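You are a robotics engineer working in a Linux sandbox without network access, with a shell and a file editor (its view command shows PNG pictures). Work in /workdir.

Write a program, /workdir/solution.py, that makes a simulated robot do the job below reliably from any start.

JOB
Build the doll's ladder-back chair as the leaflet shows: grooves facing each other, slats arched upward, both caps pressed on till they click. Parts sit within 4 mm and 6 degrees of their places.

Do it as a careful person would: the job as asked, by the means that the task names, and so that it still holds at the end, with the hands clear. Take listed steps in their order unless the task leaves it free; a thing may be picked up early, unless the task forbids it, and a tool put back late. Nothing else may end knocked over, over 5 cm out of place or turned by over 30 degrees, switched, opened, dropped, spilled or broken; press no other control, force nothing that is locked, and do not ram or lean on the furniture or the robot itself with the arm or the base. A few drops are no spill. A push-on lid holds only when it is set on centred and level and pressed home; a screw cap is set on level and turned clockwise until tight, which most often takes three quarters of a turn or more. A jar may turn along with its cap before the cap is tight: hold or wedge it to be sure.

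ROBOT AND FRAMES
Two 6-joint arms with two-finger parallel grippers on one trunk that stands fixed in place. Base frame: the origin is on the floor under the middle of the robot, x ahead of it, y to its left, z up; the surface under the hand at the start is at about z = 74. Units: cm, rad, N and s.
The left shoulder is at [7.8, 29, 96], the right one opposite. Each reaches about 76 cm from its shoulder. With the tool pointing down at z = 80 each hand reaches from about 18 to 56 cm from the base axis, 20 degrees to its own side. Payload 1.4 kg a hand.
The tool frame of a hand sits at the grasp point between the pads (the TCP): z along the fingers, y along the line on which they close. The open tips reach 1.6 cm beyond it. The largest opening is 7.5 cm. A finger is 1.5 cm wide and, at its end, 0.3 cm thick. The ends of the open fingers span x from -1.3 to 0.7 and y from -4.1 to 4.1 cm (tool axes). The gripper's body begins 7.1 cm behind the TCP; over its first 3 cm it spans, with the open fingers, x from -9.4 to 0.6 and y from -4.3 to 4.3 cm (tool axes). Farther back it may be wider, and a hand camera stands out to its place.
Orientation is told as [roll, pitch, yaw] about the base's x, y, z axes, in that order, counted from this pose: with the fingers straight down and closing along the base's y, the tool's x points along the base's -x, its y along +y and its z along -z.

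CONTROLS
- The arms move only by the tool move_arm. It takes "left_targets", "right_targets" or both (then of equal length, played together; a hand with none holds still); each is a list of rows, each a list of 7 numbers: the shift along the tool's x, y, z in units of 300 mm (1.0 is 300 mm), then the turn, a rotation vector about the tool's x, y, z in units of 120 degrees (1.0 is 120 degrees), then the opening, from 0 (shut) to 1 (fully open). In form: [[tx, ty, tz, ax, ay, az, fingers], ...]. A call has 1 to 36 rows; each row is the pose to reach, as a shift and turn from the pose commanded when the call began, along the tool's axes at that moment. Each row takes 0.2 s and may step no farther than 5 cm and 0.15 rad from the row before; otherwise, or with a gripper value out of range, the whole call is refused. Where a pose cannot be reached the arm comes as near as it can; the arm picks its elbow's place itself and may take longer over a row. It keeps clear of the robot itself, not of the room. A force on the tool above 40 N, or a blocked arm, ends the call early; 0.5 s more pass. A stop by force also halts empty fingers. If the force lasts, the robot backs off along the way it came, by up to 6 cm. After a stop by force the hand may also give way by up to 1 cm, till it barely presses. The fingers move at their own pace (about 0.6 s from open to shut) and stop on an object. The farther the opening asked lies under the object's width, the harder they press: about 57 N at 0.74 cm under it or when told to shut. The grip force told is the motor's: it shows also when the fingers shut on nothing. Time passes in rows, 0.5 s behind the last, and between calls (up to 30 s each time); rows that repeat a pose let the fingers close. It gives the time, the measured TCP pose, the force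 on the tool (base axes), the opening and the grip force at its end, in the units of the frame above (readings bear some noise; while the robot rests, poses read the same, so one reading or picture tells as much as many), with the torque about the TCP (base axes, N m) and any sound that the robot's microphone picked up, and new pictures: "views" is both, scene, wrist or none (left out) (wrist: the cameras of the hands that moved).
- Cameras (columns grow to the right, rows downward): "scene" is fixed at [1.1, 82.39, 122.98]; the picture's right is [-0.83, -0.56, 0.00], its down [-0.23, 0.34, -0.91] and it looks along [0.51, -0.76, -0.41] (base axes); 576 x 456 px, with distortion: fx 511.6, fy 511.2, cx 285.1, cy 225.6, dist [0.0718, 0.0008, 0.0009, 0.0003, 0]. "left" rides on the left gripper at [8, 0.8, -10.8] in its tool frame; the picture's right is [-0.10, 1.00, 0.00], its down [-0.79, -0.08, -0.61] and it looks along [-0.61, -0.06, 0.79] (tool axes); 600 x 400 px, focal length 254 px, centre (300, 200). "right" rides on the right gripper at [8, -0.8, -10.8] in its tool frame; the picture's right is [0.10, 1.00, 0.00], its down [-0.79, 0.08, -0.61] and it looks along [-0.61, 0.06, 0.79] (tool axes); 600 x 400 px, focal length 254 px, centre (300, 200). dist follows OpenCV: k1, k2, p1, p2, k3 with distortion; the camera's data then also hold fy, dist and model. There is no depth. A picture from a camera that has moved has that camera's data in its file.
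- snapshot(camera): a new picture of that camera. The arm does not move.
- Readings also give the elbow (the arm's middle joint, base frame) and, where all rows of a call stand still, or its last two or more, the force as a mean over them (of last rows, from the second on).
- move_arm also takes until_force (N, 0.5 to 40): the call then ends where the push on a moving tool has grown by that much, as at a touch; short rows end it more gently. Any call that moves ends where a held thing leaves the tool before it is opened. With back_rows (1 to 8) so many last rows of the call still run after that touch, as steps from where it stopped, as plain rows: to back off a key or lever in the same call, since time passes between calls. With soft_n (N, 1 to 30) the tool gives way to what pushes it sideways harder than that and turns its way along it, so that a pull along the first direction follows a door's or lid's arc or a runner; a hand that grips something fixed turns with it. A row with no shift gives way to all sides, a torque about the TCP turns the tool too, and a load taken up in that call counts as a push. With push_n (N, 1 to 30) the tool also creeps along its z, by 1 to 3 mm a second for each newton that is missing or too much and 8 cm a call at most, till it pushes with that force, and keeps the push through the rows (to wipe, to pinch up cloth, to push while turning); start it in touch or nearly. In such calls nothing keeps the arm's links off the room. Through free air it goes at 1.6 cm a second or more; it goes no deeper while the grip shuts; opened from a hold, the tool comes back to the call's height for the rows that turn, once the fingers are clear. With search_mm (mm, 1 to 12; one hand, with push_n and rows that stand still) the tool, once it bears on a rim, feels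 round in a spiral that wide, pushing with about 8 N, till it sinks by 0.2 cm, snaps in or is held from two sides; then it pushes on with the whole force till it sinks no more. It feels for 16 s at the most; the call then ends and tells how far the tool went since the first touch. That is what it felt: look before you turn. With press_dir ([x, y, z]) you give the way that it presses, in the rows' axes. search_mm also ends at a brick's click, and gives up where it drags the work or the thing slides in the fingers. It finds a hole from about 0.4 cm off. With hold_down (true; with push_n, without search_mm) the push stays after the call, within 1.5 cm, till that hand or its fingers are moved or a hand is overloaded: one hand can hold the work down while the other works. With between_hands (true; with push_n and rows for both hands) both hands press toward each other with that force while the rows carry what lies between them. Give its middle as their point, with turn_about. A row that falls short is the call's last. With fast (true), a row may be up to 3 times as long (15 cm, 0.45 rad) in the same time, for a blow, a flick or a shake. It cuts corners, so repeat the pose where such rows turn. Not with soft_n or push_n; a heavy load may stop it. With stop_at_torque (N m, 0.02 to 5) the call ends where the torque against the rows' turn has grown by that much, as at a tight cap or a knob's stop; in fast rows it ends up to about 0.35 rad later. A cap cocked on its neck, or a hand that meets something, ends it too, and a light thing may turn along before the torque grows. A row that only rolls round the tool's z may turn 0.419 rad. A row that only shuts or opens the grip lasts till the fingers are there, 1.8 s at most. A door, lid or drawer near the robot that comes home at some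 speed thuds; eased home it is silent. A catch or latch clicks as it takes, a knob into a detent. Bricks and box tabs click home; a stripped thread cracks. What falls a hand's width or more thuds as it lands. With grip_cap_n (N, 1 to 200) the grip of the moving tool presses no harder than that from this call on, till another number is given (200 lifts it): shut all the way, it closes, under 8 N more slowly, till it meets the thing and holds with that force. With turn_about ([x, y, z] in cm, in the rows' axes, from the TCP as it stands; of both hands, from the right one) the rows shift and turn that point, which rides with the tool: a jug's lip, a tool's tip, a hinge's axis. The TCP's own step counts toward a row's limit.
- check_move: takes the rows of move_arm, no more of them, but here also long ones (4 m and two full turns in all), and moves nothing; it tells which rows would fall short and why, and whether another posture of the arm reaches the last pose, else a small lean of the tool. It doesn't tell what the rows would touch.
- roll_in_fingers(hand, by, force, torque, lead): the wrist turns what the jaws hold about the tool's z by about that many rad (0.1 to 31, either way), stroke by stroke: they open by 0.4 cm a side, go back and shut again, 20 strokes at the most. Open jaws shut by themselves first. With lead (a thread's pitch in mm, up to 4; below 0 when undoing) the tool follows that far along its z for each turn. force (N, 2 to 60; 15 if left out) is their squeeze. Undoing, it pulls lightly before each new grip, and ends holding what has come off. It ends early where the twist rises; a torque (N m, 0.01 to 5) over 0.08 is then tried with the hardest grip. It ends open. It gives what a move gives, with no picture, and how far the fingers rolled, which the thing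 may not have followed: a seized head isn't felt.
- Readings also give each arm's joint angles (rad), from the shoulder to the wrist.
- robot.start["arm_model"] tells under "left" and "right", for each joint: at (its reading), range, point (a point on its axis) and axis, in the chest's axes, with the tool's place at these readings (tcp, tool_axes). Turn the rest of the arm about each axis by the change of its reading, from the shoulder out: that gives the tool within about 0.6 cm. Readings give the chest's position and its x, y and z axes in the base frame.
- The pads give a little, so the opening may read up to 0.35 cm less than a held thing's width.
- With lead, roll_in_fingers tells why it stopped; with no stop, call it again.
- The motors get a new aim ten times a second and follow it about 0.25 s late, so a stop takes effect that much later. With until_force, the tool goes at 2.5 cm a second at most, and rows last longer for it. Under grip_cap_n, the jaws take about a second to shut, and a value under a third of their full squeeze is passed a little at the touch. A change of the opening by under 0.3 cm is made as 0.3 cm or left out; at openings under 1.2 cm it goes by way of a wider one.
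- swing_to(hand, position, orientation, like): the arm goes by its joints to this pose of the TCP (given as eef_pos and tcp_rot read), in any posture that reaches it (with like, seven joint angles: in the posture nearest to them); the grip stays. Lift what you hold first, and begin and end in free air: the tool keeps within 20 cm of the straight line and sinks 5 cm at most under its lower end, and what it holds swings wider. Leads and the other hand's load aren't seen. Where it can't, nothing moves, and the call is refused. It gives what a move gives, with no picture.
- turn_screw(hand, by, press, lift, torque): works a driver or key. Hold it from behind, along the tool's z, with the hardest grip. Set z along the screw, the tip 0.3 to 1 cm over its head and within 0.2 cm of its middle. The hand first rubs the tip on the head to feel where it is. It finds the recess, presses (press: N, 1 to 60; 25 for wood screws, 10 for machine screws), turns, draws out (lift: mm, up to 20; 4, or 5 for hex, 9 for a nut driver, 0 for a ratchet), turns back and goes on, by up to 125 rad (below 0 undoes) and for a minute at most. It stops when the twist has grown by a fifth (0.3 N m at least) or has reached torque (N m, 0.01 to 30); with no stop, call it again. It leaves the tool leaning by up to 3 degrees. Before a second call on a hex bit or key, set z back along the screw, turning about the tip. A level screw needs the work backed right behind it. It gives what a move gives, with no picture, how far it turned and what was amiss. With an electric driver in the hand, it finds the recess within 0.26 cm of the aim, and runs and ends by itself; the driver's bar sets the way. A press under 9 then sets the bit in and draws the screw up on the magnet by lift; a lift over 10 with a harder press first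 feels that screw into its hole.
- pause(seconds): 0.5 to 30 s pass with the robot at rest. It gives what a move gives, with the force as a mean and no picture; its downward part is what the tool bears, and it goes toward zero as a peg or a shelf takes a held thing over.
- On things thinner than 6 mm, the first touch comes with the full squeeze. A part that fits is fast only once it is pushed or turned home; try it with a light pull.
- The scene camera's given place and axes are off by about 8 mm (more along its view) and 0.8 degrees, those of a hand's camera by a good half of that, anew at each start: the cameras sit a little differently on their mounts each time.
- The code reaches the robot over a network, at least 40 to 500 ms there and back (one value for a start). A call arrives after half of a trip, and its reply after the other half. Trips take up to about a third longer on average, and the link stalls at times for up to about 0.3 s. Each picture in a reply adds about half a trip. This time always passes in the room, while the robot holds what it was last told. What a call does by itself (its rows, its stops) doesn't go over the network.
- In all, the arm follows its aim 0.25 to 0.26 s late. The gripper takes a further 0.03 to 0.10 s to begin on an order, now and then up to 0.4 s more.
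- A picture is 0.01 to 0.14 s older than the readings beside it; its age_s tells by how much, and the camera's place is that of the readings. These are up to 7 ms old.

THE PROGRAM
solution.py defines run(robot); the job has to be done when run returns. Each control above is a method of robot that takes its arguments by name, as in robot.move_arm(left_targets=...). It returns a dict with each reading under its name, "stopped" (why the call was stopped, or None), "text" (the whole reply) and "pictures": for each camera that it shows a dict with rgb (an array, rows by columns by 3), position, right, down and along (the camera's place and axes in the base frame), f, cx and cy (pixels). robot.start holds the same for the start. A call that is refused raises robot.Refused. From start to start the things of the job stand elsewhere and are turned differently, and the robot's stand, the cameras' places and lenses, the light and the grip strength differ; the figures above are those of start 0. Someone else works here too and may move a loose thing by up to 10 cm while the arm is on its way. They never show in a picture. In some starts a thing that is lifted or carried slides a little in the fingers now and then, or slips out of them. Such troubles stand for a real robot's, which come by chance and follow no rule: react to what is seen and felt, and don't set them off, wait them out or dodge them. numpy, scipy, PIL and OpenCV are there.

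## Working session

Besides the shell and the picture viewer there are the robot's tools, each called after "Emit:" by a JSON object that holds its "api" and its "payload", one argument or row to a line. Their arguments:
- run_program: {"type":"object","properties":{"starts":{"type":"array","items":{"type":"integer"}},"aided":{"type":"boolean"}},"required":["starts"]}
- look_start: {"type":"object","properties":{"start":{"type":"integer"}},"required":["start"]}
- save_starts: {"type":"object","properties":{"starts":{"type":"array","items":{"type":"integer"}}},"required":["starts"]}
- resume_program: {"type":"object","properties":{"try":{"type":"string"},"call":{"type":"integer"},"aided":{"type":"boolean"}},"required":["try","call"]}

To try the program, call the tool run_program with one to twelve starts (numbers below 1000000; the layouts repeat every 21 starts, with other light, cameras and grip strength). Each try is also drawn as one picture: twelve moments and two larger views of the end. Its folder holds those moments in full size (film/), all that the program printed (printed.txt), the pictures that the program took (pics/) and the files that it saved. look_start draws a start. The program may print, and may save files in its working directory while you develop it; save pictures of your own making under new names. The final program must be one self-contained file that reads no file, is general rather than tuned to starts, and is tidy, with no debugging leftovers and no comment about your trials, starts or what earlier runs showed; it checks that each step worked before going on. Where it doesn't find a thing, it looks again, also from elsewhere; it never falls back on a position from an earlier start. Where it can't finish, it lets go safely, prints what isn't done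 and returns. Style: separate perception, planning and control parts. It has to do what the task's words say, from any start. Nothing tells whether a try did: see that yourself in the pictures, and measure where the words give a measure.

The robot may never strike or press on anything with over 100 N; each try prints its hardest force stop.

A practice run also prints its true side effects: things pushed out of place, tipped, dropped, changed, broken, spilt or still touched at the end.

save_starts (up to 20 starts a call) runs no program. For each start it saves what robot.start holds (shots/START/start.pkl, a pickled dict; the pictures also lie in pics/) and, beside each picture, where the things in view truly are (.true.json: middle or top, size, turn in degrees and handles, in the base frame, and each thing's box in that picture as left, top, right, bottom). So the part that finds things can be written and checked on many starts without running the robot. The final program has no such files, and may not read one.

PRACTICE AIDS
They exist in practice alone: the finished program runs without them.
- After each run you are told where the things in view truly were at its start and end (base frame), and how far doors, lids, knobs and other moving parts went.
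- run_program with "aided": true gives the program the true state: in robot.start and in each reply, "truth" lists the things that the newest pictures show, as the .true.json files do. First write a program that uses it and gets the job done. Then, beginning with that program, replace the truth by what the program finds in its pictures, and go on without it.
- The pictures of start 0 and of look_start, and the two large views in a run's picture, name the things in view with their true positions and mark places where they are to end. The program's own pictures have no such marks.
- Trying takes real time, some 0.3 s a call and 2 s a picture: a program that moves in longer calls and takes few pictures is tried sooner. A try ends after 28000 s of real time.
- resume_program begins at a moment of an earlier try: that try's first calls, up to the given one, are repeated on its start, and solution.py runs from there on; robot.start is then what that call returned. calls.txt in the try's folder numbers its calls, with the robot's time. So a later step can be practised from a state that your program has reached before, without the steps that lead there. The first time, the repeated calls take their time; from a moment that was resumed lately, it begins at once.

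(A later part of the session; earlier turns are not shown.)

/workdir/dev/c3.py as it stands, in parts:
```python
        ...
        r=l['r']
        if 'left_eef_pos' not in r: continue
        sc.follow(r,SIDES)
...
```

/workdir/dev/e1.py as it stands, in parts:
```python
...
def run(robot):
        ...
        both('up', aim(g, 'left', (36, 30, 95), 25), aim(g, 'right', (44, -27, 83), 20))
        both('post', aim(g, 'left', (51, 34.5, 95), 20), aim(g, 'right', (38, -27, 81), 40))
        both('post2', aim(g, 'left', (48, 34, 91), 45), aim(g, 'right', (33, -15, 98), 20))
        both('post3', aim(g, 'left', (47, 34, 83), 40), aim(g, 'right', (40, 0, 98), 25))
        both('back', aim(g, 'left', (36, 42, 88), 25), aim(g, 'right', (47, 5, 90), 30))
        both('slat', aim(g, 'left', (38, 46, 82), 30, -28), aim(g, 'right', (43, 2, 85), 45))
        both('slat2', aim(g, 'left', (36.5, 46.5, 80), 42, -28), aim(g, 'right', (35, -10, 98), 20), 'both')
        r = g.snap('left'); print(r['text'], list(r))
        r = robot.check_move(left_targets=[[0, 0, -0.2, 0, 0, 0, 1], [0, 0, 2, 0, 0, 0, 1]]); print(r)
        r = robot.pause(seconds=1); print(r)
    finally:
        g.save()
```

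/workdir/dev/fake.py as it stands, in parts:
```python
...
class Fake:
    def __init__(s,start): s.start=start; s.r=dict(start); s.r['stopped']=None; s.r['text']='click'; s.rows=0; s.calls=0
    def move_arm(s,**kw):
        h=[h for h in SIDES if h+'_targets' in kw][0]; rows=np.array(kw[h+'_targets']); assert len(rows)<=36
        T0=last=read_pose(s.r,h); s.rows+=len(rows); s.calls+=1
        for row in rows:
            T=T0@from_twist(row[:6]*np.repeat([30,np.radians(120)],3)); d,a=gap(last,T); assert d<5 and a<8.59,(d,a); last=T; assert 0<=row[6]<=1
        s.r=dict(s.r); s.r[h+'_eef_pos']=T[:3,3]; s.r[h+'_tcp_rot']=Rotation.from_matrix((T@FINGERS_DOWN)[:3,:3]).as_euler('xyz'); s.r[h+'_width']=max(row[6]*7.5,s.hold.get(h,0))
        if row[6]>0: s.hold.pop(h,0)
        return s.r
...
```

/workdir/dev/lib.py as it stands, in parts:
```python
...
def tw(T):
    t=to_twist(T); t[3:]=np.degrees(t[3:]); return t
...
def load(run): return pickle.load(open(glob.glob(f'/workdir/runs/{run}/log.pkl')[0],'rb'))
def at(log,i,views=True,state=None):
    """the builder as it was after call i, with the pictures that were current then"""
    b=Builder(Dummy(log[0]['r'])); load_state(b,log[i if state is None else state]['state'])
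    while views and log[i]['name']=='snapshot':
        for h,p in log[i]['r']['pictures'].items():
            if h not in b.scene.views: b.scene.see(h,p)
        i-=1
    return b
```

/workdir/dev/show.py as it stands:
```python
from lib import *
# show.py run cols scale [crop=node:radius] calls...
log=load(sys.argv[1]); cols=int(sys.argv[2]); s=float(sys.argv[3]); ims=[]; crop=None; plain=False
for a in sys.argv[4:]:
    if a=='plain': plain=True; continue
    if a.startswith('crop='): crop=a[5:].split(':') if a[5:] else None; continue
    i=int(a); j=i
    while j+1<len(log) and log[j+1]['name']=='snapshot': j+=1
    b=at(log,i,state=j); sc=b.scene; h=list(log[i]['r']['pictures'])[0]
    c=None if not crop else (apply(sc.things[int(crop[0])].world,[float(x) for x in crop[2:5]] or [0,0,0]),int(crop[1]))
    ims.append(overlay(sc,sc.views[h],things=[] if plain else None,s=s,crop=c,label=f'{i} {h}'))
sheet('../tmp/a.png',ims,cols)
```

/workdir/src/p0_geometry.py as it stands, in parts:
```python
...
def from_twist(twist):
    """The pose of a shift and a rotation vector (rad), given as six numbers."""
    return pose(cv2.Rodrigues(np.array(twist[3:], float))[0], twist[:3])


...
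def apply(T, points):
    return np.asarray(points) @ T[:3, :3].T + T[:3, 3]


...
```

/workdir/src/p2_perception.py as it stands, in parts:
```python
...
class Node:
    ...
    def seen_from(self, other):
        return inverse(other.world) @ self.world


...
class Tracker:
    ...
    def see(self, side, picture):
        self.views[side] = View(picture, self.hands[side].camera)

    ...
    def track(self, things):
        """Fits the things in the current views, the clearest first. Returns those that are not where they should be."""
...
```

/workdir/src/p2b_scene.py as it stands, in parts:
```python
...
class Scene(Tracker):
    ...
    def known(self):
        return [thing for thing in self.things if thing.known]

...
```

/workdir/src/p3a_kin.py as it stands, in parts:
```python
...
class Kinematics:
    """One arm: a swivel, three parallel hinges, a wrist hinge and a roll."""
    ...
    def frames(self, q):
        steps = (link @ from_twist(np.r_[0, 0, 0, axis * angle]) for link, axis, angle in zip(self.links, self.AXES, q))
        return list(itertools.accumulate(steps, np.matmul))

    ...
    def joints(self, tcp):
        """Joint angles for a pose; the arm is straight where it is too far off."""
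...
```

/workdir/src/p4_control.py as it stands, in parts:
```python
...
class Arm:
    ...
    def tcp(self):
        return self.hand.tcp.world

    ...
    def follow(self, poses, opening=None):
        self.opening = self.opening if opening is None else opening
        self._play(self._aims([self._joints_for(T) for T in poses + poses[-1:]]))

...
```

Emit:
{"api": "run_program", "payload": {
  "starts": [0,1,2,6,9,10],
  "aided": true
}}

```text
start 0: the program ran to its end; ended at 290 s after 143 calls; force stops 0; side effects: none; picture: runs/011_start0/film.png
truly, at the start (base frame, cm): doll chair frame middle [51.3, 9.6, 78.2], turned 40.0 degrees; grooved post middle [52.6, 34.6, 82.6], turned 176.0 degrees; grooved post middle [52.1, -18.8, 82.6], turned 167.0 degrees; arched slat middle [40.4, 46.5, 76.6], turned -94.0 degrees; arched slat middle [47.3, 46.0, 76.6], turned -94.0 degrees; arched slat middle [54.3, 45.5, 76.6], turned -94.0 degrees; seat pad middle [46.9, -26.3, 75.7], turned 148.0 degrees; post cap middle [30.9, 40.5, 75.2], turned 72.0 degrees; post cap middle [35.0, -18.3, 76.0], turned -107.0 degrees; parts board middle [44.9, -23.3, 75.3], turned -103.0 degrees; parts board middle [47.0, 41.0, 75.3], turned -94.0 degrees
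truly, at the end (base frame, cm): doll chair frame middle [36.0, 5.8, 78.2], turned -36.0 degrees; grooved post middle [41.7, 6.1, 88.5], turned 144.0 degrees; grooved post middle [34.6, 11.2, 88.5], turned -36.0 degrees; arched slat middle [40.3, 46.5, 76.6], turned -94.0 degrees; arched slat middle [46.8, 45.0, 76.6], turned -99.0 degrees; arched slat middle [38.0, 8.8, 89.4], turned 144.0 degrees; seat pad middle [46.8, -26.3, 75.7], turned 148.0 degrees; post cap middle [30.9, 40.5, 75.2], turned 72.0 degrees; post cap middle [34.9, -18.3, 76.0], turned -107.0 degrees; parts board middle [46.9, 41.0, 75.3], turned -94.0 degrees; parts board middle [44.9, -23.2, 75.3], turned -103.0 degrees
m stopped: {self.reply['stopped'] or 'out of reach'}")
<run_path>.Trouble: the left arm stopped: stopped in row 4 (left hand): the held thing left the tool; the commanded pose is now the measured one

calls 144 pics 63 wall 706 cpu 70

start 1: the program ran to its end; ended at 42 s after 7 calls; force stops 0; side effects: none; picture: runs/011_start1/film.png
truly, at the start (base frame, cm): doll chair frame middle [55.8, -8.5, 78.2], turned 169.0 degrees; grooved post middle [58.6, 20.3, 82.6], turned -168.0 degrees; grooved post middle [54.5, -28.4, 82.6], turned 173.0 degrees; arched slat middle [43.6, 28.4, 76.6], turned -78.0 degrees; arched slat middle [50.5, 29.8, 76.6], turned -78.0 degrees; arched slat middle [57.3, 31.3, 76.6], turned -78.0 degrees; seat pad middle [46.8, -33.4, 75.7], turned 7.0 degrees; post cap middle [48.8, 22.1, 76.0], turned -105.0 degrees; post cap middle [37.7, -41.0, 76.0], turned -172.0 degrees; parts board middle [47.8, -33.6, 75.3], turned -97.0 degrees; parts board middle [51.5, 24.9, 75.3], turned -78.0 degrees
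truly, at the end (base frame, cm): doll chair frame middle [52.4, -12.8, 78.2], turned 169.0 degrees; grooved post middle [58.6, 20.3, 82.6], turned -168.0 degrees; grooved post middle [54.5, -28.4, 82.6], turned 173.0 degrees; arched slat middle [43.6, 28.4, 76.6], turned -78.0 degrees; arched slat middle [50.5, 29.8, 76.6], turned -78.0 degrees; arched slat middle [57.3, 31.3, 76.6], turned -78.0 degrees; seat pad middle [46.8, -33.4, 75.7], turned 7.0 degrees; post cap middle [48.8, 22.1, 76.0], turned -105.0 degrees; parts board middle [47.8, -33.6, 75.3], turned -97.0 degrees; leaflet middle [79.2, 5.0, 87.3], turned -91.0 degrees; parts board middle [51.5, 24.9, 75.3], turned -78.0 degrees
p, 1.5)
    ~~~~~~~~~^^^^^^^^^^^^^^^^^^^^^^^^^^^^^
  File "solution.py", line 1334, in pick
    raise Trouble(f'the {part.kind} is not where it was')
<run_path>.Trouble: the frame is not where it was

calls 8 pics 3 wall 105 cpu 35

start 2: the program ran to its end; ended at 41 s after 7 calls; force stops 0; side effects: none; picture: runs/011_start2/film.png
truly, at the start (base frame, cm): doll chair frame middle [54.8, -4.0, 78.2], turned -132.0 degrees; grooved post middle [55.6, 25.7, 82.6], turned -175.0 degrees; grooved post middle [57.4, -22.3, 82.6], turned 176.0 degrees; arched slat middle [41.8, 35.6, 76.6], turned -85.0 degrees; arched slat middle [48.8, 36.2, 76.6], turned -85.0 degrees; arched slat middle [55.7, 36.7, 76.6], turned -85.0 degrees; seat pad middle [53.2, -37.1, 75.7], turned 151.0 degrees; post cap middle [43.8, 42.2, 76.0], turned 157.0 degrees; post cap middle [42.7, -28.7, 76.0], turned 58.0 degrees; parts board middle [51.0, -27.9, 75.3], turned -94.0 degrees; parts board middle [49.2, 31.2, 75.3], turned -85.0 degrees
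truly, at the end (base frame, cm): doll chair frame middle [52.6, 3.1, 78.2], turned -136.0 degrees; grooved post middle [55.6, 25.7, 82.6], turned -175.0 degrees; grooved post middle [57.4, -22.3, 82.6], turned 176.0 degrees; arched slat middle [41.8, 35.6, 76.6], turned -85.0 degrees; arched slat middle [48.8, 36.2, 76.6], turned -85.0 degrees; arched slat middle [55.7, 36.7, 76.6], turned -85.0 degrees; seat pad middle [53.2, -37.1, 75.7], turned 151.0 degrees; post cap middle [43.8, 42.2, 76.0], turned 157.0 degrees; post cap middle [42.7, -28.7, 76.0], turned 58.0 degrees; parts board middle [51.0, -27.9, 75.3], turned -94.0 degrees; leaflet middle [79.8, 3.2, 87.3], turned -100.0 degrees; parts board middle [49.2, 31.2, 75.3], turned -85.0 degrees
p, 1.5)
    ~~~~~~~~~^^^^^^^^^^^^^^^^^^^^^^^^^^^^^
  File "solution.py", line 1334, in pick
    raise Trouble(f'the {part.kind} is not where it was')
<run_path>.Trouble: the frame is not where it was

calls 8 pics 3 wall 120 cpu 30

start 6: the program ran to its end; ended at 59 s after 15 calls; force stops 0; side effects: none; picture: runs/011_start6/film.png
truly, at the start (base frame, cm): doll chair frame middle [55.0, 12.2, 78.2], turned -96.0 degrees; grooved post middle [52.1, 31.9, 82.6], turned -180.0 degrees; grooved post middle [52.0, -13.0, 82.6], turned -178.0 degrees; arched slat middle [39.1, 42.8, 76.6], turned -90.0 degrees; arched slat middle [46.1, 42.8, 76.6], turned -90.0 degrees; arched slat middle [53.1, 42.9, 76.6], turned -90.0 degrees; seat pad middle [42.2, -30.3, 75.7], turned -115.0 degrees; post cap middle [30.6, 37.3, 75.2], turned 114.0 degrees; post cap middle [36.4, -17.9, 76.0], turned -48.0 degrees; parts board middle [46.2, -19.2, 75.3], turned -88.0 degrees; parts board middle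 [46.1, 37.8, 75.3], turned -90.0 degrees
truly, at the end (base frame, cm): doll chair frame middle [55.0, 12.2, 78.2], turned -96.0 degrees; grooved post middle [52.1, 31.9, 82.6], turned -180.0 degrees; grooved post middle [52.0, -13.0, 82.6], turned -178.0 degrees; arched slat middle [39.1, 42.8, 76.6], turned -90.0 degrees; arched slat middle [46.1, 42.8, 76.6], turned -90.0 degrees; arched slat middle [53.1, 42.9, 76.6], turned -90.0 degrees; seat pad middle [42.2, -30.3, 75.7], turned -115.0 degrees; post cap middle [30.6, 37.3, 75.2], turned 114.0 degrees; post cap middle [36.4, -17.9, 76.0], turned -48.0 degrees; leaflet middle [74.5, 3.3, 87.3], turned -97.0 degrees; parts board middle [46.1, 37.8, 75.3], turned -90.0 degrees; parts board middle [46.2, -19.2, 75.3], turned -88.0 degrees
p, 1.5)
    ~~~~~~~~~^^^^^^^^^^^^^^^^^^^^^^^^^^^^^
  File "solution.py", line 1334, in pick
    raise Trouble(f'the {part.kind} is not where it was')
<run_path>.Trouble: the frame is not where it was

calls 16 pics 7 wall 158 cpu 34

start 9: the program ran to its end; ended at 464 s after 215 calls; force stops 0; side effects: dollchair cap1 is still touched; picture: runs/011_start9/film.png
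truly, at the start (base frame, cm): doll chair frame middle [50.6, -7.1, 78.2], turned -100.0 degrees; grooved post middle [52.0, 22.0, 82.6], turned -176.0 degrees; grooved post middle [53.7, -25.1, 82.6], turned 171.0 degrees; arched slat middle [38.3, 32.1, 76.6], turned -86.0 degrees; arched slat middle [45.3, 32.6, 76.6], turned -86.0 degrees; arched slat middle [52.3, 33.0, 76.6], turned -86.0 degrees; seat pad middle [43.3, -39.3, 75.7], turned -100.0 degrees; post cap middle [57.1, 32.7, 76.0], turned -130.0 degrees; post cap middle [40.7, -28.6, 76.0], turned -124.0 degrees; parts board middle [46.8, -30.1, 75.3], turned -99.0 degrees; parts board middle [45.6, 27.6, 75.3], turned -86.0 degrees
truly, at the end (base frame, cm): doll chair frame middle [37.0, 5.7, 78.2], turned -34.0 degrees; grooved post middle [42.5, 6.3, 88.4], turned 146.0 degrees; grooved post middle [35.5, 11.0, 88.4], turned -34.0 degrees; arched slat middle [39.0, 8.7, 93.5], turned 146.0 degrees; arched slat middle [39.0, 8.6, 89.9], turned 146.0 degrees; arched slat middle [38.9, 8.7, 86.3], turned 146.0 degrees; seat pad middle [43.3, -39.3, 75.7], turned -100.0 degrees; post cap middle [56.9, 32.7, 76.0], turned -130.0 degrees; post cap middle [34.9, 10.9, 100.0], turned -90.0 degrees; parts board middle [45.4, 27.6, 75.3], turned -86.0 degrees; leaflet middle [73.9, 0.1, 87.3], turned -89.0 degrees
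^^^^^^^^^
  File "solution.py", line 1203, in _play
    raise Trouble(f"the {self.side} arm stopped: {self.reply['stopped'] or 'out of reach'}")
<run_path>.Trouble: the left arm stopped: out of reach

calls 216 pics 96 wall 1071 cpu 77

start 10: the program ran to its end; ended at 495 s after 306 calls; force stops 0; side effects: none; picture: runs/011_start10/film.png
truly, at the start (base frame, cm): doll chair frame middle [54.4, 2.8, 78.2], turned 104.0 degrees; grooved post middle [55.4, 20.0, 82.6], turned -174.0 degrees; grooved post middle [59.1, -31.1, 82.6], turned 167.0 degrees; arched slat middle [41.4, 29.7, 76.6], turned -84.0 degrees; arched slat middle [48.3, 30.4, 76.6], turned -84.0 degrees; arched slat middle [55.3, 31.0, 76.6], turned -84.0 degrees; seat pad middle [52.8, -43.7, 75.7], turned 154.0 degrees; post cap middle [47.6, 15.1, 76.0], turned -58.0 degrees; post cap middle [43.0, -37.5, 76.0], turned 44.0 degrees; parts board middle [51.9, -35.5, 75.3], turned -103.0 degrees; parts board middle [48.8, 25.4, 75.3], turned -84.0 degrees
truly, at the end (base frame, cm): doll chair frame middle [34.8, -11.9, 78.2], turned -54.0 degrees; grooved post middle [40.2, -13.2, 88.4], turned 126.0 degrees; grooved post middle [35.3, -6.4, 88.4], turned -54.0 degrees; arched slat middle [37.8, -9.8, 93.5], turned -54.0 degrees; arched slat middle [37.8, -9.8, 89.9], turned -54.0 degrees; arched slat middle [37.7, -9.8, 86.3], turned -54.0 degrees; seat pad middle [52.7, -43.6, 75.7], turned 154.0 degrees; post cap middle [35.3, -6.4, 96.7], turned -84.0 degrees; post cap middle [43.0, -37.5, 76.0], turned 44.0 degrees; parts board middle [48.7, 25.4, 75.3], turned -85.0 degrees; parts board middle [51.8, -35.5, 75.3], turned -103.0 degrees
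^^^^^^^^
  File "solution.py", line 1203, in _play
    raise Trouble(f"the {self.side} arm stopped: {self.reply['stopped'] or 'out of reach'}")
<run_path>.Trouble: the right arm stopped: out of reach

calls 307 pics 151 wall 1342 cpu 102
```

```bash
cd /workdir/runs; cut -c1-150 011_start10/dbg.txt | grep -v '^ ' | head -130
```

```text
[4] shove left [ 4.43 -0.15  9.72] -163.22 [35.5  1. ]
[7] pick frame [ 0.14 -0.23 -0.78 -0.48 -0.02  0.1 ]
[9] pick frame [-0.7  -0.05 -1.13  0.86 -1.15 -0.34]
[11] pick frame [-0.36 -0.14 -0.44  0.18 -0.69 -0.3 ]
[13] pick frame [ 0.08  0.02  0.12 -0.15  0.33 -0.05]
[15] grip 1.04 [ 0.62 -0.29  0.59] [-0.1  -0.   -0.01  0.   -0.    0.  ]
[23] shove left [-4.43 -0.92  9.68] -29.46 [35.5  1. ]
[27] pick frame [-0.13 -0.22 -1.63 -1.48 -2.42  0.1 ]
[29] pick frame [-0.09 -0.01  0.   -0.06 -0.06 -0.09]
[31] grip 1.04 [-0.15  0.34  0.89] [-0.   -0.   -0.13  0.   -0.    0.  ]
[38] post right -1 [   0.      0.     10.2  -172.13    0.     52.63]
[41] pick post [-4.56 -0.57 -7.26  0.9  -0.59 -0.28]
[43] pick post [-0.15  0.08  0.23  0.02  0.34 -0.01]
[45] pick post [ 0.07  0.03 -0.06  0.14  0.33 -0.29]
[47] grip 1.41 [-0.47  0.08  0.58] [-0.21 -0.   -0.1   0.   -0.   -0.  ]
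[55] offer [ 1.36 -0.79  1.49] [('post', 'R', 0.69), ('slat', 'R', 0.56), ('slat', 'R', 0.52), ('slat', 'R', 0.6), ('board', 'R', 0.67), ('slat', 'L',
[58] offer [-0.22  0.15  1.62] [('frame', 'L', 0.79), ('post', 'R', 0.76), ('frame', 'R', 0.78), ('post', 'L', 0.78)]
[61] hover [-0.12  0.04  0.74] [ 0.15 -0.39 -0.27] 0.75
[64] DOWN [-0.08 -0.   -1.43] [ 0.5  0.9 -0.4] 0.78
[67] seat [-0.14 -0.01 -1.89] [0.4 0.5 4. ]
[71] placed [-0.    0.01  0.01  0.12 -0.01  1.  ] [('post', 'R', 0.68), ('slat', 'R', 0.61), ('slat', 'R', 0.54), ('slat', 'R', 0.54), ('board', 'R', 
[71] post left 1 [   0.      0.     10.2  -172.13    0.     52.63]
[74] pick post [-4.45 -0.5  -6.97  0.23 -0.14 -0.08]
[76] pick post [-0.06  0.04  0.1   0.07  0.16 -0.29]
[78] grip 1.41 [ 0.1  -0.13  0.5 ] [-0.21 -0.   -0.08  0.   -0.    0.  ]
[86] offer [-0.64 -0.14  1.02] [('frame', 'R', 0.69), ('slat', 'R', 0.46), ('slat', 'R', 0.51), ('slat', 'R', 0.6), ('board', 'R', 0.66), ('frame', 'L
[89] offer [0.21 0.1  2.09] [('frame', 'R', 0.7), ('post', 'R', 0.6), ('frame', 'L', 0.83), ('post', 'L', 0.85), ('post', 'L', 0.84), ('post', 'R', 0.
[92] hover [-0.02  0.22  0.76] [-0.28 -0.22  0.28] 0.71
[95] hover [0.14 0.29 0.87] [-0.59 -0.91  0.23] 0.69
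[98] hover [0.1  0.13 0.83] [-0.48  0.27  0.23] 0.7
[101] DOWN [0.1  0.12 0.04] [-0.8  0.4  3.8] 0.68
[104] hover [0.2  0.1  0.56] [-0.15 -1.44 -0.35] 0.68
[107] DOWN [ 0.15  0.03 -0.53] [-1.   0.  -0.4] 0.66
[110] seat [ 0.21  0.02 -1.36] [-0.5  0.2  2.5]
[113] seat [ 0.14  0.01 -1.61] [ 0.7 -0.6  3.1]
[116] seat [ 0.13  0.01 -1.71] [-1.1  0.2  9.3]
[122] placed [ 0.   -0.01  0.02  0.18 -0.04 -0.66] [('frame', 'R', 0.69), ('post', 'R', 0.79), ('post', 'R', 0.77), ('slat', 'R', 0.58), ('slat', 'R',
[122] slat left 0 [ -0.44   0.     3.45   0.   144.     0.  ]
[125] pick slat [-2.07  0.15 -1.92  2.39  0.47 -0.65]
[127] pick slat [ 0.   -0.11  0.14  0.39 -0.19 -0.11]
[129] grip 0.37 [-0.25  0.02  0.42] [-0.12  0.   -0.22 -0.    0.    0.  ]
[137] offer [-0.16 -0.02  1.12] [('slat', 'R', 0.58), ('slat', 'R', 0.63), ('board', 'R', 0.6), ('frame', 'L', 0.86), ('post', 'L', 0.84), ('post', 'L
[140] offer [ 0.06 -0.02  1.1 ] [('post', 'R', 0.78), ('post', 'R', 0.74), ('frame', 'L', 0.87), ('post', 'L', 0.83), ('post', 'L', 0.85), ('slat', 'R
[143] hover [-0.    0.11  0.56] [0.13 0.16 0.17] 0.74
[146] DOWN [ 0.05  0.03 -0.52] [ 2.08 -1.68  0.81] 0.74
[149] DOWN [ 0.15  0.05 -0.19] [ 1.29 -1.65  1.04] 0.74
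[152] hover [0.19 0.   0.66] [-0.07 -0.37 -0.04] 0.74
[155] DOWN [ 0.    0.02 -0.62] [ 1.36 -1.54  0.75] 0.72
[158] DOWN [-0.02 -0.   -0.1 ] [ 0.91 -0.79  0.93] 0.74
[161] hover [0.12 0.04 0.5 ] [ 0.28  0.15 -0.26] 0.7
[164] DOWN [ 0.04  0.05 -0.86] [ 1.73 -2.    0.79] 0.73
[167] DOWN [ 0.14 -0.01  0.13] [ 0.58 -0.66  0.72] 0.73
[170] hover [ 0.25 -0.13  0.61] [0.03 0.08 0.04] 0.74
[173] hover [-0.01  0.03  0.47] [ 0.4  -0.31 -0.28] 0.73
[176] DOWN [ 0.04  0.05 -0.76] [ 1.65 -1.71  0.71] 0.72
[179] DOWN [ 0.02 -0.03 -0.38] [ 1.32 -1.4   0.72] 0.74
[183] slid 5.48 [-0.03 -0.12 -5.12] [ 1.4 -1.3  1.2]
[187] placed [-0.  0.  0. -0. -0. -0.] [('slat', 'R', 0.63), ('slat', 'R', 0.64), ('board', 'R', 0.6), ('post', 'R', 0.79), ('post', 'R', 0.68), ('fra
[187] slat left 0 [ -0.44   0.     3.45   0.   144.     0.  ]
[190] pick slat [-2.6   0.56 -3.09  0.33  0.37  0.03]
[192] pick slat [-0.01 -0.26  0.16  0.18 -0.07  0.02]
[194] pick slat [-0.18  0.17 -0.13 -0.26  0.03  0.24]
[196] pick slat [ 0.02 -0.01 -0.01  0.23  0.17  0.06]
[198] grip 0.37 [-0.05  0.09  0.23] [-0.01 -0.   -0.03  0.    0.    0.  ]
[205] offer [-0.12  0.24  1.04] [('frame', 'L', 0.86), ('post', 'L', 0.83), ('post', 'L', 0.88), ('slat', 'L', 0.65), ('post', 'R', 0.8), ('post', 'R'
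[208] offer [-0.08  0.01  0.66] [('post', 'R', 0.8), ('post', 'R', 0.72), ('frame', 'L', 0.86), ('post', 'L', 0.85), ('post', 'L', 0.84), ('slat', 'R'
[211] hover [-0.12 -0.04  0.15] [ 0.15  0.24 -0.07] 0.72
[214] DOWN [-0.08 -0.09 -0.55] [ 1.5  -2.07  1.04] 0.72
[217] DOWN [-0.08 -0.02 -0.34] [ 0.96 -1.56  0.71] 0.73
[221] slid 4.97 [ 0.11 -0.11 -4.49] [ 0.3 -0.3  0.3]
[225] placed [ 0.04  0.01  0.    0.38 -0.13  0.09] [('post', 'R', 0.78), ('post', 'R', 0.73), ('slat', 'R', 0.72), ('frame', 'L', 0.84), ('post', 'L',
[225] slat left 0 [ -0.44   0.     3.45   0.   144.     0.  ]
[228] pick slat [-2.41  0.45 -3.05  0.74  0.24  0.14]
[230] pick slat [-0.04 -0.11  0.01 -0.01 -0.07 -0.  ]
[232] grip 0.37 [-0.22 -0.13  0.34] [-0.12  0.   -0.11 -0.   -0.    0.  ]
[239] offer [-0.22  0.15  0.98] [('frame', 'L', 0.86), ('post', 'L', 0.85), ('post', 'L', 0.83), ('slat', 'L', 0.84), ('post', 'R', 0.79), ('post', 'R
[242] offer [-0.05 -0.02  0.81] [('post', 'R', 0.77), ('post', 'R', 0.72), ('slat', 'R', 0.65), ('frame', 'L', 0.86), ('post', 'L', 0.86), ('post', 'L
[245] hover [-0.03 -0.15  0.42] [-0.05  0.18  0.21] 0.65
[248] DOWN [ 0.08  0.02 -0.44] [ 1.23 -1.73  0.6 ] 0.65
[251] DOWN [-0.02 -0.04 -0.33] [ 1.09 -1.46  0.6 ] 0.64
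[255] slid 3.8 [ 0.04 -0.07 -3.49] [ 0.4 -1.5  0.3]
[259] placed [ 0.04  0.02  0.02  0.22 -0.1  -0.11] [('post', 'R', 0.71), ('post', 'R', 0.68), ('slat', 'R', 0.71), ('slat', 'R', 0.71), ('frame', 'L',
[259] cap left -4.19 40 [ -0.3    0.25   2.03  53.38 146.67 -11.83]
[262] pick cap [-2.55 -0.08 -3.81  0.12 -1.37  0.91]
[264] pick cap [-0.11  0.05 -0.16  0.03 -0.11 -0.1 ]
[266] grip 1.7 [0.54 0.06 0.61] [ 0.03 -0.   -0.01  0.   -0.    0.  ]
[273] offer [0.04 0.19 1.19] [('frame', 'L', 0.82), ('post', 'L', 0.79), ('post', 'L', 0.85), ('slat', 'L', 0.74), ('slat', 'L', 0.66), ('post', 'R', 
[276] offer [0.03 0.09 0.77] [('frame', 'L', 0.82), ('post', 'L', 0.73), ('post', 'L', 0.85), ('post', 'R', 0.58), ('post', 'R', 0.65), ('slat', 'R', 
[279] hover [-0.14 -0.01  0.35] [-0.1   0.1  -0.09] 0.48
[282] DOWN [ 0.01 -0.03 -0.34] [ 0.61 -0.74  0.41] 0.59
[285] press 4 [-0.02 -0.02 -0.75] [ 1.7 -1.5  6.1] [ 0.95  0.11 38.93] 0.31
[288] press 8 [-0.03 -0.01 -0.77] [ 0.5 -0.9  9.1] [ 0.88 -0.17 38.94] 0.52
[291] press 12 [-0.   -0.01 -0.76] [ 1.   0.  12.6] [ 1.21  0.81 38.91] 0.65
[292]     heard: snap
[294] press 17 [-0.01  0.02 -0.86] [ 0.1 -1.1 16.4] [ 1.6   1.67 39.  ] 0.63
[297] press 22 [-0.04  0.03 -0.85] [ 1.2 -0.9 21.3] [ 1.86  2.47 38.98] 1.0
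[300] press 27 [-0.01  0.02 -0.88] [-0.2 -0.5 25.1] [ 2.38  3.96 38.94] 2.21
[305] placed [ 0.02  0.   14.94  0.17  0.65 -0.  ] [('frame', 'L', 0.81), ('post', 'L', 0.69), ('post', 'L', 0.84), ('slat', 'L', 0.62), ('cap', 'L', 
[305] cap right 4.2 100 [ -0.37   0.13   2.03  26.96 152.91  -5.98]
[306]     right hand out of reach, approached as far as the arm can: row 4 (row 4: the arm would meet the robot's body; short by 0.9 cm and 0.0 rad)
[306] Traceback (most recent call last):
<run_path>.Trouble: the right arm stopped: out of reach
```

```bash
cd /workdir/runs; cut -c1-170 011_start0/dbg.txt | grep -v '^ ' | tail -26; echo; cut -c1-170 011_start6/dbg.txt | grep -v '^ '; echo;  cut -c1-130 011_start9/dbg.txt | grep -v '^ ' | grep -v 'offer\|pick' | tail -42
```

```text
[77] seat [ 0.06 -0.02 -1.79] [0.4 0.4 6.6]
[83] placed [ 0.   -0.01 -0.    0.04  0.06 -0.51] [('frame', 'R', 0.77), ('post', 'R', 0.83), ('post', 'R', 0.84), ('frame', 'L', 0.81), ('post', 'L', 0.85), ('post', 'L'
[83] slat left 1 [   0.1    -0.      3.51 -176.69    0.     34.35]
[87] pick slat [-0.91 -0.02 -2.77 -0.01  1.77 -0.59]
[89] pick slat [-0.21 -0.2  -0.1   0.48  0.23 -0.1 ]
[91] pick slat [-0.05 -0.1   0.1   0.32 -0.28  0.29]
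[93] grip 0.36 [0.44 0.16 0.85] [-0.03  0.   -0.15  0.   -0.    0.  ]
[101] offer [-0.16  0.01  1.07] [('frame', 'L', 0.83), ('post', 'L', 0.85), ('post', 'L', 0.8), ('post', 'R', 0.81), ('post', 'R', 0.85), ('slat', 'R', 0.67), ('slat', 'R
[104] offer [-0.08 -0.07  1.03] [('frame', 'L', 0.84), ('post', 'L', 0.83), ('post', 'L', 0.85), ('post', 'R', 0.82), ('post', 'R', 0.84), ('slat', 'R', 0.76), ('slat', '
[107] hover [-0.08  0.04  0.39] [-0.04  0.18  0.13] 0.79
[110] DOWN [-0.09 -0.03 -0.66] [ 1.76 -0.66  0.72] 0.79
[113] DOWN [-0.23 -0.16  0.01] [ 1.24 -1.    3.69] 0.76
[116] hover [ 0.02 -0.17  0.65] [ 0.09 -0.3  -0.55] 0.79
[119] DOWN [-0.29 -0.13 -0.48] [ 0.85 -0.99  0.56] 0.79
[122] DOWN [-0.15 -0.05 -0.35] [ 0.55 -1.    0.52] 0.79
[126] slid 6.52 [-0.07 -0.09 -5.72] [ 0.1 -0.2  1.1]
[130] placed [-0.03  0.07 -0.05 -0.34  0.04 -0.39] [('frame', 'L', 0.82), ('post', 'L', 0.8), ('post', 'L', 0.81), ('slat', 'L', 0.7), ('post', 'R', 0.8), ('post', 'R', 0
[130] slat left 1 [   0.1    -0.      3.51 -176.69    0.     34.35]
[134] pick slat [-1.6  -0.24 -3.72  1.36  0.85 -0.91]
[136] pick slat [ 0.29  0.    0.22 -0.29  0.22  0.26]
[138] pick slat [ 0.02  0.05  0.05 -0.05 -0.11 -0.05]
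[140] grip 0.36 [-0.64 -0.04  0.95] [ 0.08  0.   -0.01 -0.   -0.    0.  ]
[143]     stopped in row 4 (left hand): the held thing left the tool; the commanded pose is now the measured one
[143] Traceback (most recent call last):
<run_path>.Trouble: the left arm stopped: stopped in row 4 (left hand): the held thing left the tool; the commanded pose is now the measured one


[4] shove left [-0.22 -3.97  9.68] 4.68 [36.5  2. ]
[7] pick frame [-0.69 -1.   -1.91 -6.33  2.63 -0.21]
[9] pick frame [ 0.15  0.22  0.48 -1.52  0.82  0.5 ]
[11] pick frame [ 0.18 -0.7   0.36  0.65  0.14 -0.04]
[13] pick frame [ 0.02  0.57  0.06 -1.55 -0.81  0.29]
[15] astray [('frame', 'L', 0.28), ('cap', 'L', 0.28), ('frame', 'L', 0.25), ('cap', 'L', 0.31)]
[15] Traceback (most recent call last):
<run_path>.Trouble: the frame is not where it was


[4] shove right [ 4.43 -0.92  9.68] 9.65 [35.5  1. ]
[15] grip 1.03 [0.89 0.52 0.62] [-0.15  0.   -0.21 -0.   -0.    0.  ]
[22] post right -1 [   0.      0.     10.2  -172.13    0.     52.63]
[33] grip 1.4 [-0.09 -0.03  0.29] [0.13 0.   0.16 0.   0.   0.  ]
[46] hover [-0.02  0.1   0.86] [ 0.46 -0.31 -0.05] 0.76
[49] DOWN [-0.02 -0.01 -1.14] [-0.9 -0.1  0.4] 0.76
[52] seat [-0.02 -0.   -1.75] [1.1 1.  5.3]
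[56] placed [-0.    0.01  0.02 -0.11  0.02  0.31] [('slat', 'L', 0.77), ('slat', 'L', 0.79), ('slat', 'L', 0.72), ('board', 'L', 0
[56] post left 1 [   0.      0.     10.2  -172.13    0.     52.63]
[65] grip 1.4 [-0.33  0.16  0.46] [ 0.09 -0.   -0.03 -0.   -0.    0.  ]
[79] hover [0.07 0.05 0.96] [-0.56 -0.29  0.29] 0.7
[82] DOWN [ 0.01  0.02 -0.43] [-0.2  0.4 -0.3] 0.71
[85] seat [ 0.02  0.   -1.73] [-1.4  0.8  2.2]
[91] placed [-0.   -0.01  0.02  0.16  0.02 -0.42] [('frame', 'R', 0.72), ('post', 'R', 0.82), ('post', 'R', 0.72), ('slat', 'R', 0
[91] slat left 1 [   0.1    -0.      3.51 -176.69    0.     34.35]
[101] grip 0.39 [-0.27  0.12  0.33] [-0.    0.   -0.04 -0.   -0.    0.  ]
[115] hover [-0.07  0.09  0.5 ] [-0.01  0.02  0.17] 0.75
[118] DOWN [ 0.03  0.02 -0.4 ] [ 0.79 -0.61  0.49] 0.75
[121] DOWN [ 0.09 -0.01 -0.21] [ 1.08 -0.44  0.43] 0.76
[125] slid 6.17 [ 0.18 -0.05 -5.33] [ 0.4 -0.2  1. ]
[129] placed [-0.    0.01  0.02 -0.05  0.02 -0.13] [('frame', 'L', 0.81), ('post', 'L', 0.81), ('post', 'L', 0.8), ('slat', 'L', 0
[129] slat left 1 [   0.1    -0.      3.51 -176.69    0.     34.35]
[139] grip 0.39 [-0.61  0.26  0.36] [-0.04  0.   -0.05 -0.    0.   -0.  ]
[153] hover [0.01 0.01 0.54] [0.01 0.05 0.07] 0.77
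[156] DOWN [ 0.04  0.02 -0.45] [ 1.18 -0.44  0.98] 0.76
[159] DOWN [ 0.01  0.01 -0.39] [ 0.93 -0.54  0.76] 0.76
[163] slid 6.52 [ 0.06 -0.09 -5.51] [0.4 1.3 1.2]
[167] placed [-0.03  0.   -0.02 -0.33 -0.17  0.02] [('frame', 'L', 0.81), ('post', 'L', 0.8), ('post', 'L', 0.8), ('slat', 'L', 0.
[167] slat left 1 [   0.1    -0.      3.51 -176.69    0.     34.35]
[175] grip 0.39 [ 0.25 -0.01  0.48] [-0.01  0.    0.06 -0.   -0.   -0.  ]
[189] hover [0.02 0.05 0.32] [ 0.09 -0.12 -0.1 ] 0.69
[192] DOWN [ 0.01  0.01 -0.57] [ 1.29 -0.79  0.7 ] 0.67
[195] DOWN [-0.03 -0.04 -0.44] [ 1.51 -0.79  0.31] 0.7
[199] slid 3.8 [ 0.   -0.13 -3.56] [ 1.2 -0.4  1. ]
[203] placed [-0.02 -0.    0.03 -0.8  -0.24 -0.24] [('post', 'R', 0.7), ('post', 'R', 0.68), ('slat', 'R', 0.76), ('slat', 'R', 0.
[203] cap right -4.22 60 [ -0.44  -0.16   1.96 -25.24 143.12   7.96]
[210] grip 1.68 [-0.47  0.31  0.36] [ 0.2   0.   -0.13 -0.    0.    0.  ]
[215]     left hand out of reach, approached as far as the arm can: row 16 (row 16: the arm would meet the robot's body; short by 
[215] Traceback (most recent call last):
<run_path>.Trouble: the left arm stopped: out of reach
```

```bash
cd /workdir/dev; export OMP_NUM_THREADS=1 OPENBLAS_NUM_THREADS=1; grep '^\[130\] placed' ../runs/011_start0/dbg.txt; python show.py 011_start0 3 1.0 125 126 129 130 138 142; cp ../tmp/a.png ../tmp/b.png;  python show.py 011_start6 2 1.2 3 4 7 13
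```

```text
[130] placed [-0.03  0.07 -0.05 -0.34  0.04 -0.39] [('frame', 'L', 0.82), ('post', 'L', 0.8), ('post', 'L', 0.81), ('slat', 'L', 0.7), ('post', 'R', 0.8), ('post', 'R', 0.82), ('slat', 'R', 0.64), ('slat', 'R', 0.67), ('board', 'R', 0.63), ('board', 'L', 0.82), ('pad', 'L', 0.7), ('cap', 'R', 0.8)]
```

View /workdir/tmp/b.png

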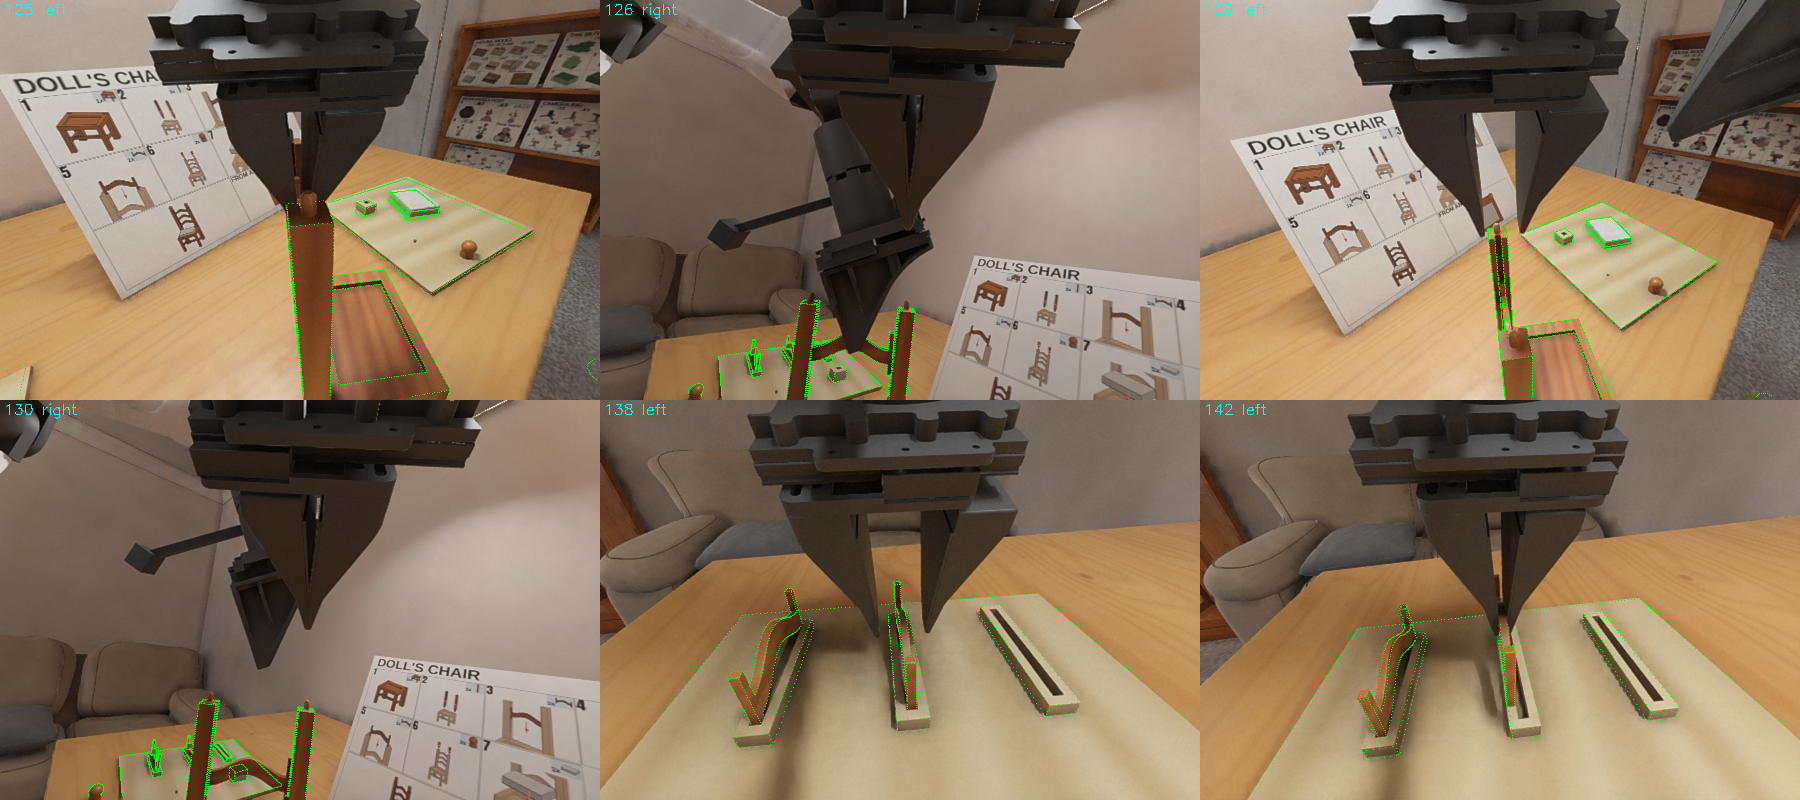

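View /workdir/tmp/a.png

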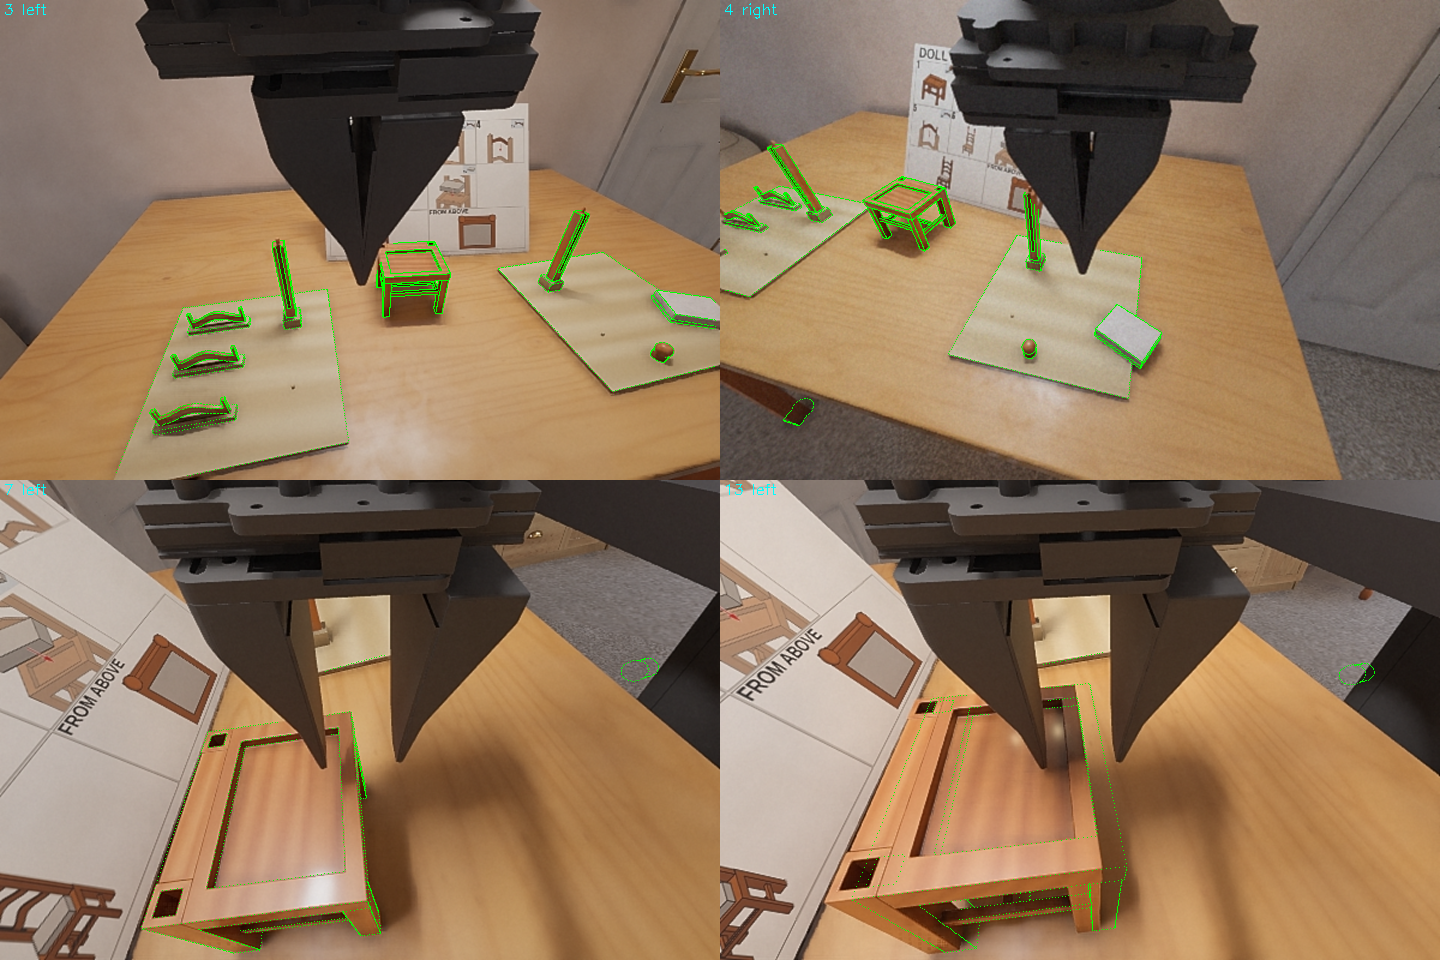

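```bash
cd /workdir/dev; export OMP_NUM_THREADS=1 OPENBLAS_NUM_THREADS=1; python - <<'E'
from lib import *
log=load('011_start6')
for i in (7,9,11,13):
    b=at(log,i,state=i-1); sc=b.scene; H=sc.hands['left']; e0=tw(H.tcp.seen_from(H.read)); sc.track(sc.known()); print(i,sc.report,'\n  ',e0,tw(H.tcp.seen_from(H.read)),b.planner.arms['left'].joints(H.read.T), sc.frame.position)
print()
b=at(log,7,state=6); sc=b.scene;H=sc.hands['left']
for i in (7,9,11,13,15):
    sc.follow(log[i-1]['r'],'left'); sc.see('left',log[i]['r']['pictures']['left']); sc.track([sc.frame]); print(i,sc.report,tw(H.tcp.seen_from(H.read)), sc.frame.position)
log=load('011_start0')
for i in range(139,144):
    if log[i]['name']=='move_arm': r=log[i]['r']; print(i,r['time_s'],r['left_eef_pos'],r['left_width'],r['left_contact_force'],r['left_grasp_force'])
print(np.array(log[143]['kw']['left_targets'])[:5,:3]*30@log[142]['state']['arms']['left'][0][:3,:3].T)
print([t for t in log[142]['r']['truth'] if 'slat' in t['name']])
for run,i,h in (('011_start9',215,'left'),('011_start10',306,'right')):
    log=load(run); K=Kinematics(log[0]['r'],h); A=log[i-1]['state']['arms'][h][0]; print([x for x in log[i]['r']['text'].split('\n') if 'reach' in x])
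    for k,row in enumerate(np.array(log[i]['kw'][h+'_targets'])):
        T=A@from_twist(row[:6]*np.repeat([30,np.radians(120)],3)); q=K.joints(T); Fs=K.frames(q)
        if k+1 in ((14,15,16,17) if h=='left' else (2,3,4,5)): print(k+1,T[:3,3],'cam',apply(T,[8,0,-10.8]),'elbow',Fs[2][:3,3],'j4',Fs[3][:3,3],'wrist',Fs[4][:3,3],q)
E
```

```text
7 [('frame', 'L', 0.77), ('cap', 'L', 0.49), ('board', 'L', 0.87)] 
   [ 0.59 -0.22 -0.55  0.57 -5.14 -2.38] [ 0.35 -0.63 -0.68 -3.08 -1.99  0.27] [-0.43  0.9   0.76 -1.71 -0.05 -1.25] [54.65 13.2  74.  ]
9 [('frame', 'L', 0.8), ('cap', 'L', 0.36), ('board', 'L', 0.81)] 
   [ 0.09 -0.88 -0.4  -4.63 -2.25  0.89] [ 0.15 -1.16 -0.06 -5.46 -1.42  1.38] [-0.39  1.12  0.44 -1.52 -0.11 -1.31] [54.53 12.82 74.  ]
11 [('frame', 'L', 0.81), ('cap', 'L', 0.42), ('board', 'L', 0.77)] 
   [ 0.15 -1.14 -0.07 -5.31 -1.49  1.36] [ 0.31 -1.46  0.23 -5.47 -1.34  1.64] [-0.39  1.17  0.34 -1.43 -0.14 -1.31] [54.64 12.76 74.  ]
13 [('frame', 'L', 0.81), ('cap', 'L', 0.33), ('board', 'L', 0.8)] 
   [ 0.31 -1.41  0.2  -5.26 -1.45  1.52] [ 0.45 -2.21  0.31 -5.35 -1.42  1.81] [-0.39  1.21  0.22 -1.4  -0.14 -1.31] [54.71 12.66 74.  ]

7 [('frame', 'L', 0.81)] [ 0.18 -0.83 -0.4  -5.21 -1.88 -1.71] [54.56 13.24 74.  ]
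9 [('frame', 'L', 0.8)] [ 0.33 -1.06 -0.09 -5.68 -1.46 -1.39] [54.68 13.16 74.  ]
11 [('frame', 'L', 0.81)] [ 0.45 -1.33  0.19 -5.7  -1.51 -1.38] [54.83 13.13 74.  ]
13 [('frame', 'L', 0.81)] [ 0.62 -2.02  0.27 -5.71 -1.47 -1.22] [54.96 13.03 74.  ]
15 [('frame', 'L', 0.35)] [ 0.97 -2.16  0.58 -4.96 -1.36 -1.08] [54.95 12.94 74.  ]
139 282.7 [47.12, 45.79, 78.12] 2.58 [-1.0, -0.3, -0.3] 0.0
140 285.6 [47.22, 45.8, 78.03] 0.36 [1.3, 0.1, 3.1] 57.3
141 287.7 [46.67, 45.61, 79.83] 0.36 [0.3, 0.3, -1.5] 56.7
143 289.7 [47.96, 39.49, 82.02] 0.0 [-1.0, 0.6, -0.8] 43.7
[[ 0.11 -2.05 -0.32]
 [ 0.67 -3.92  0.67]
 [ 1.12 -5.82  1.67]
 [ 1.47 -7.72  2.68]
 [ 1.71 -9.63  3.7 ]]
[{'name': 'arched slat', 'centre': [40.3, 46.5, 76.6], 'size': [7.7, 0.4, 3.6], 'yaw': -94.0, 'tilt': 0, 'foot_top_z': [74.8, 78.4]}, {'name': 'arched slat', 'centre': [46.7, 45.8, 78.3], 'size': [7.7, 0.4, 3.6], 'yaw': -94.0, 'tilt': 2, 'foot_top_z': [76.5, 80.2]}, {'name': 'arched slat', 'centre': [38.0, 8.8, 89.4], 'size': [7.7, 0.4, 3.6], 'yaw': 144.0, 'tilt': 2, 'foot_top_z': [87.5, 91.3]}]
["left hand out of reach, approached as far as the arm can: row 16 (row 16: the arm would meet the robot's body; short by 0.6 cm and 0.14 rad)"]
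14 [ 22.58  21.99 103.55] cam [ 11.91  29.95 101.69] elbow [-14.91  27.96 108.97] j4 [  7.74  30.17 119.86] wrist [ 13.52  30.73 115.28] [ 0.1  -1.06  2.18 -2.03 -0.7  -0.34]
15 [ 22.61  21.59 103.72] cam [ 12.52  29.99 100.84] elbow [-15.55  27.26 107.59] j4 [  6.91  30.12 118.71] wrist [ 12.95  30.88 114.51] [ 0.13 -1.12  2.23 -2.08 -0.77 -0.37]
16 [ 22.6   21.22 103.88] cam [ 13.2   30.04 100.06] elbow [-16.09  26.53 106.18] j4 [  6.16  30.03 117.52] wrist [ 12.43  31.01 113.71] [ 0.16 -1.18  2.28 -2.13 -0.84 -0.41]
17 [ 22.55  20.86 104.02] cam [13.95 30.09 99.38] elbow [-16.53  25.78 104.73] j4 [  5.5   29.91 116.3 ] wrist [ 11.97  31.12 112.9 ] [ 0.19 -1.23  2.33 -2.19 -0.91 -0.44]
["right hand out of reach, approached as far as the arm can: row 4 (row 4: the arm would meet the robot's body; short by 0.9 cm and 0.0 rad)"]
2 [ 23.74 -13.89 104.36] cam [ 13.8  -21.6   99.65] elbow [ -8.57 -46.24 107.43] j4 [  7.45 -28.39 115.24] wrist [ 12.2  -23.11 113.18] [ 0.84 -1.12  2.38 -2.54 -0.16 -0.06]
3 [ 22.45 -15.05 104.3 ] cam [ 12.5  -22.76  99.59] elbow [ -8.76 -47.29 105.26] j4 [  6.29 -29.67 115.19] wrist [ 10.9  -24.27 113.12] [ 0.86 -1.21  2.38 -2.45 -0.19 -0.07]
4 [ 21.23 -16.26 104.09] cam [ 11.28 -23.97  99.37] elbow [ -8.79 -48.22 103.01] j4 [  5.2  -30.99 114.98] wrist [  9.68 -25.48 112.9 ] [ 0.89 -1.3   2.38 -2.36 -0.21 -0.08]
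5 [ 22.69 -16.6  103.58] cam [ 12.08 -23.8   99.55] elbow [ -9.57 -46.55 105.29] j4 [  6.19 -29.81 115.65] wrist [ 10.96 -24.73 113.18] [ 0.82 -1.21  2.36 -2.38 -0.2  -0.08]
```

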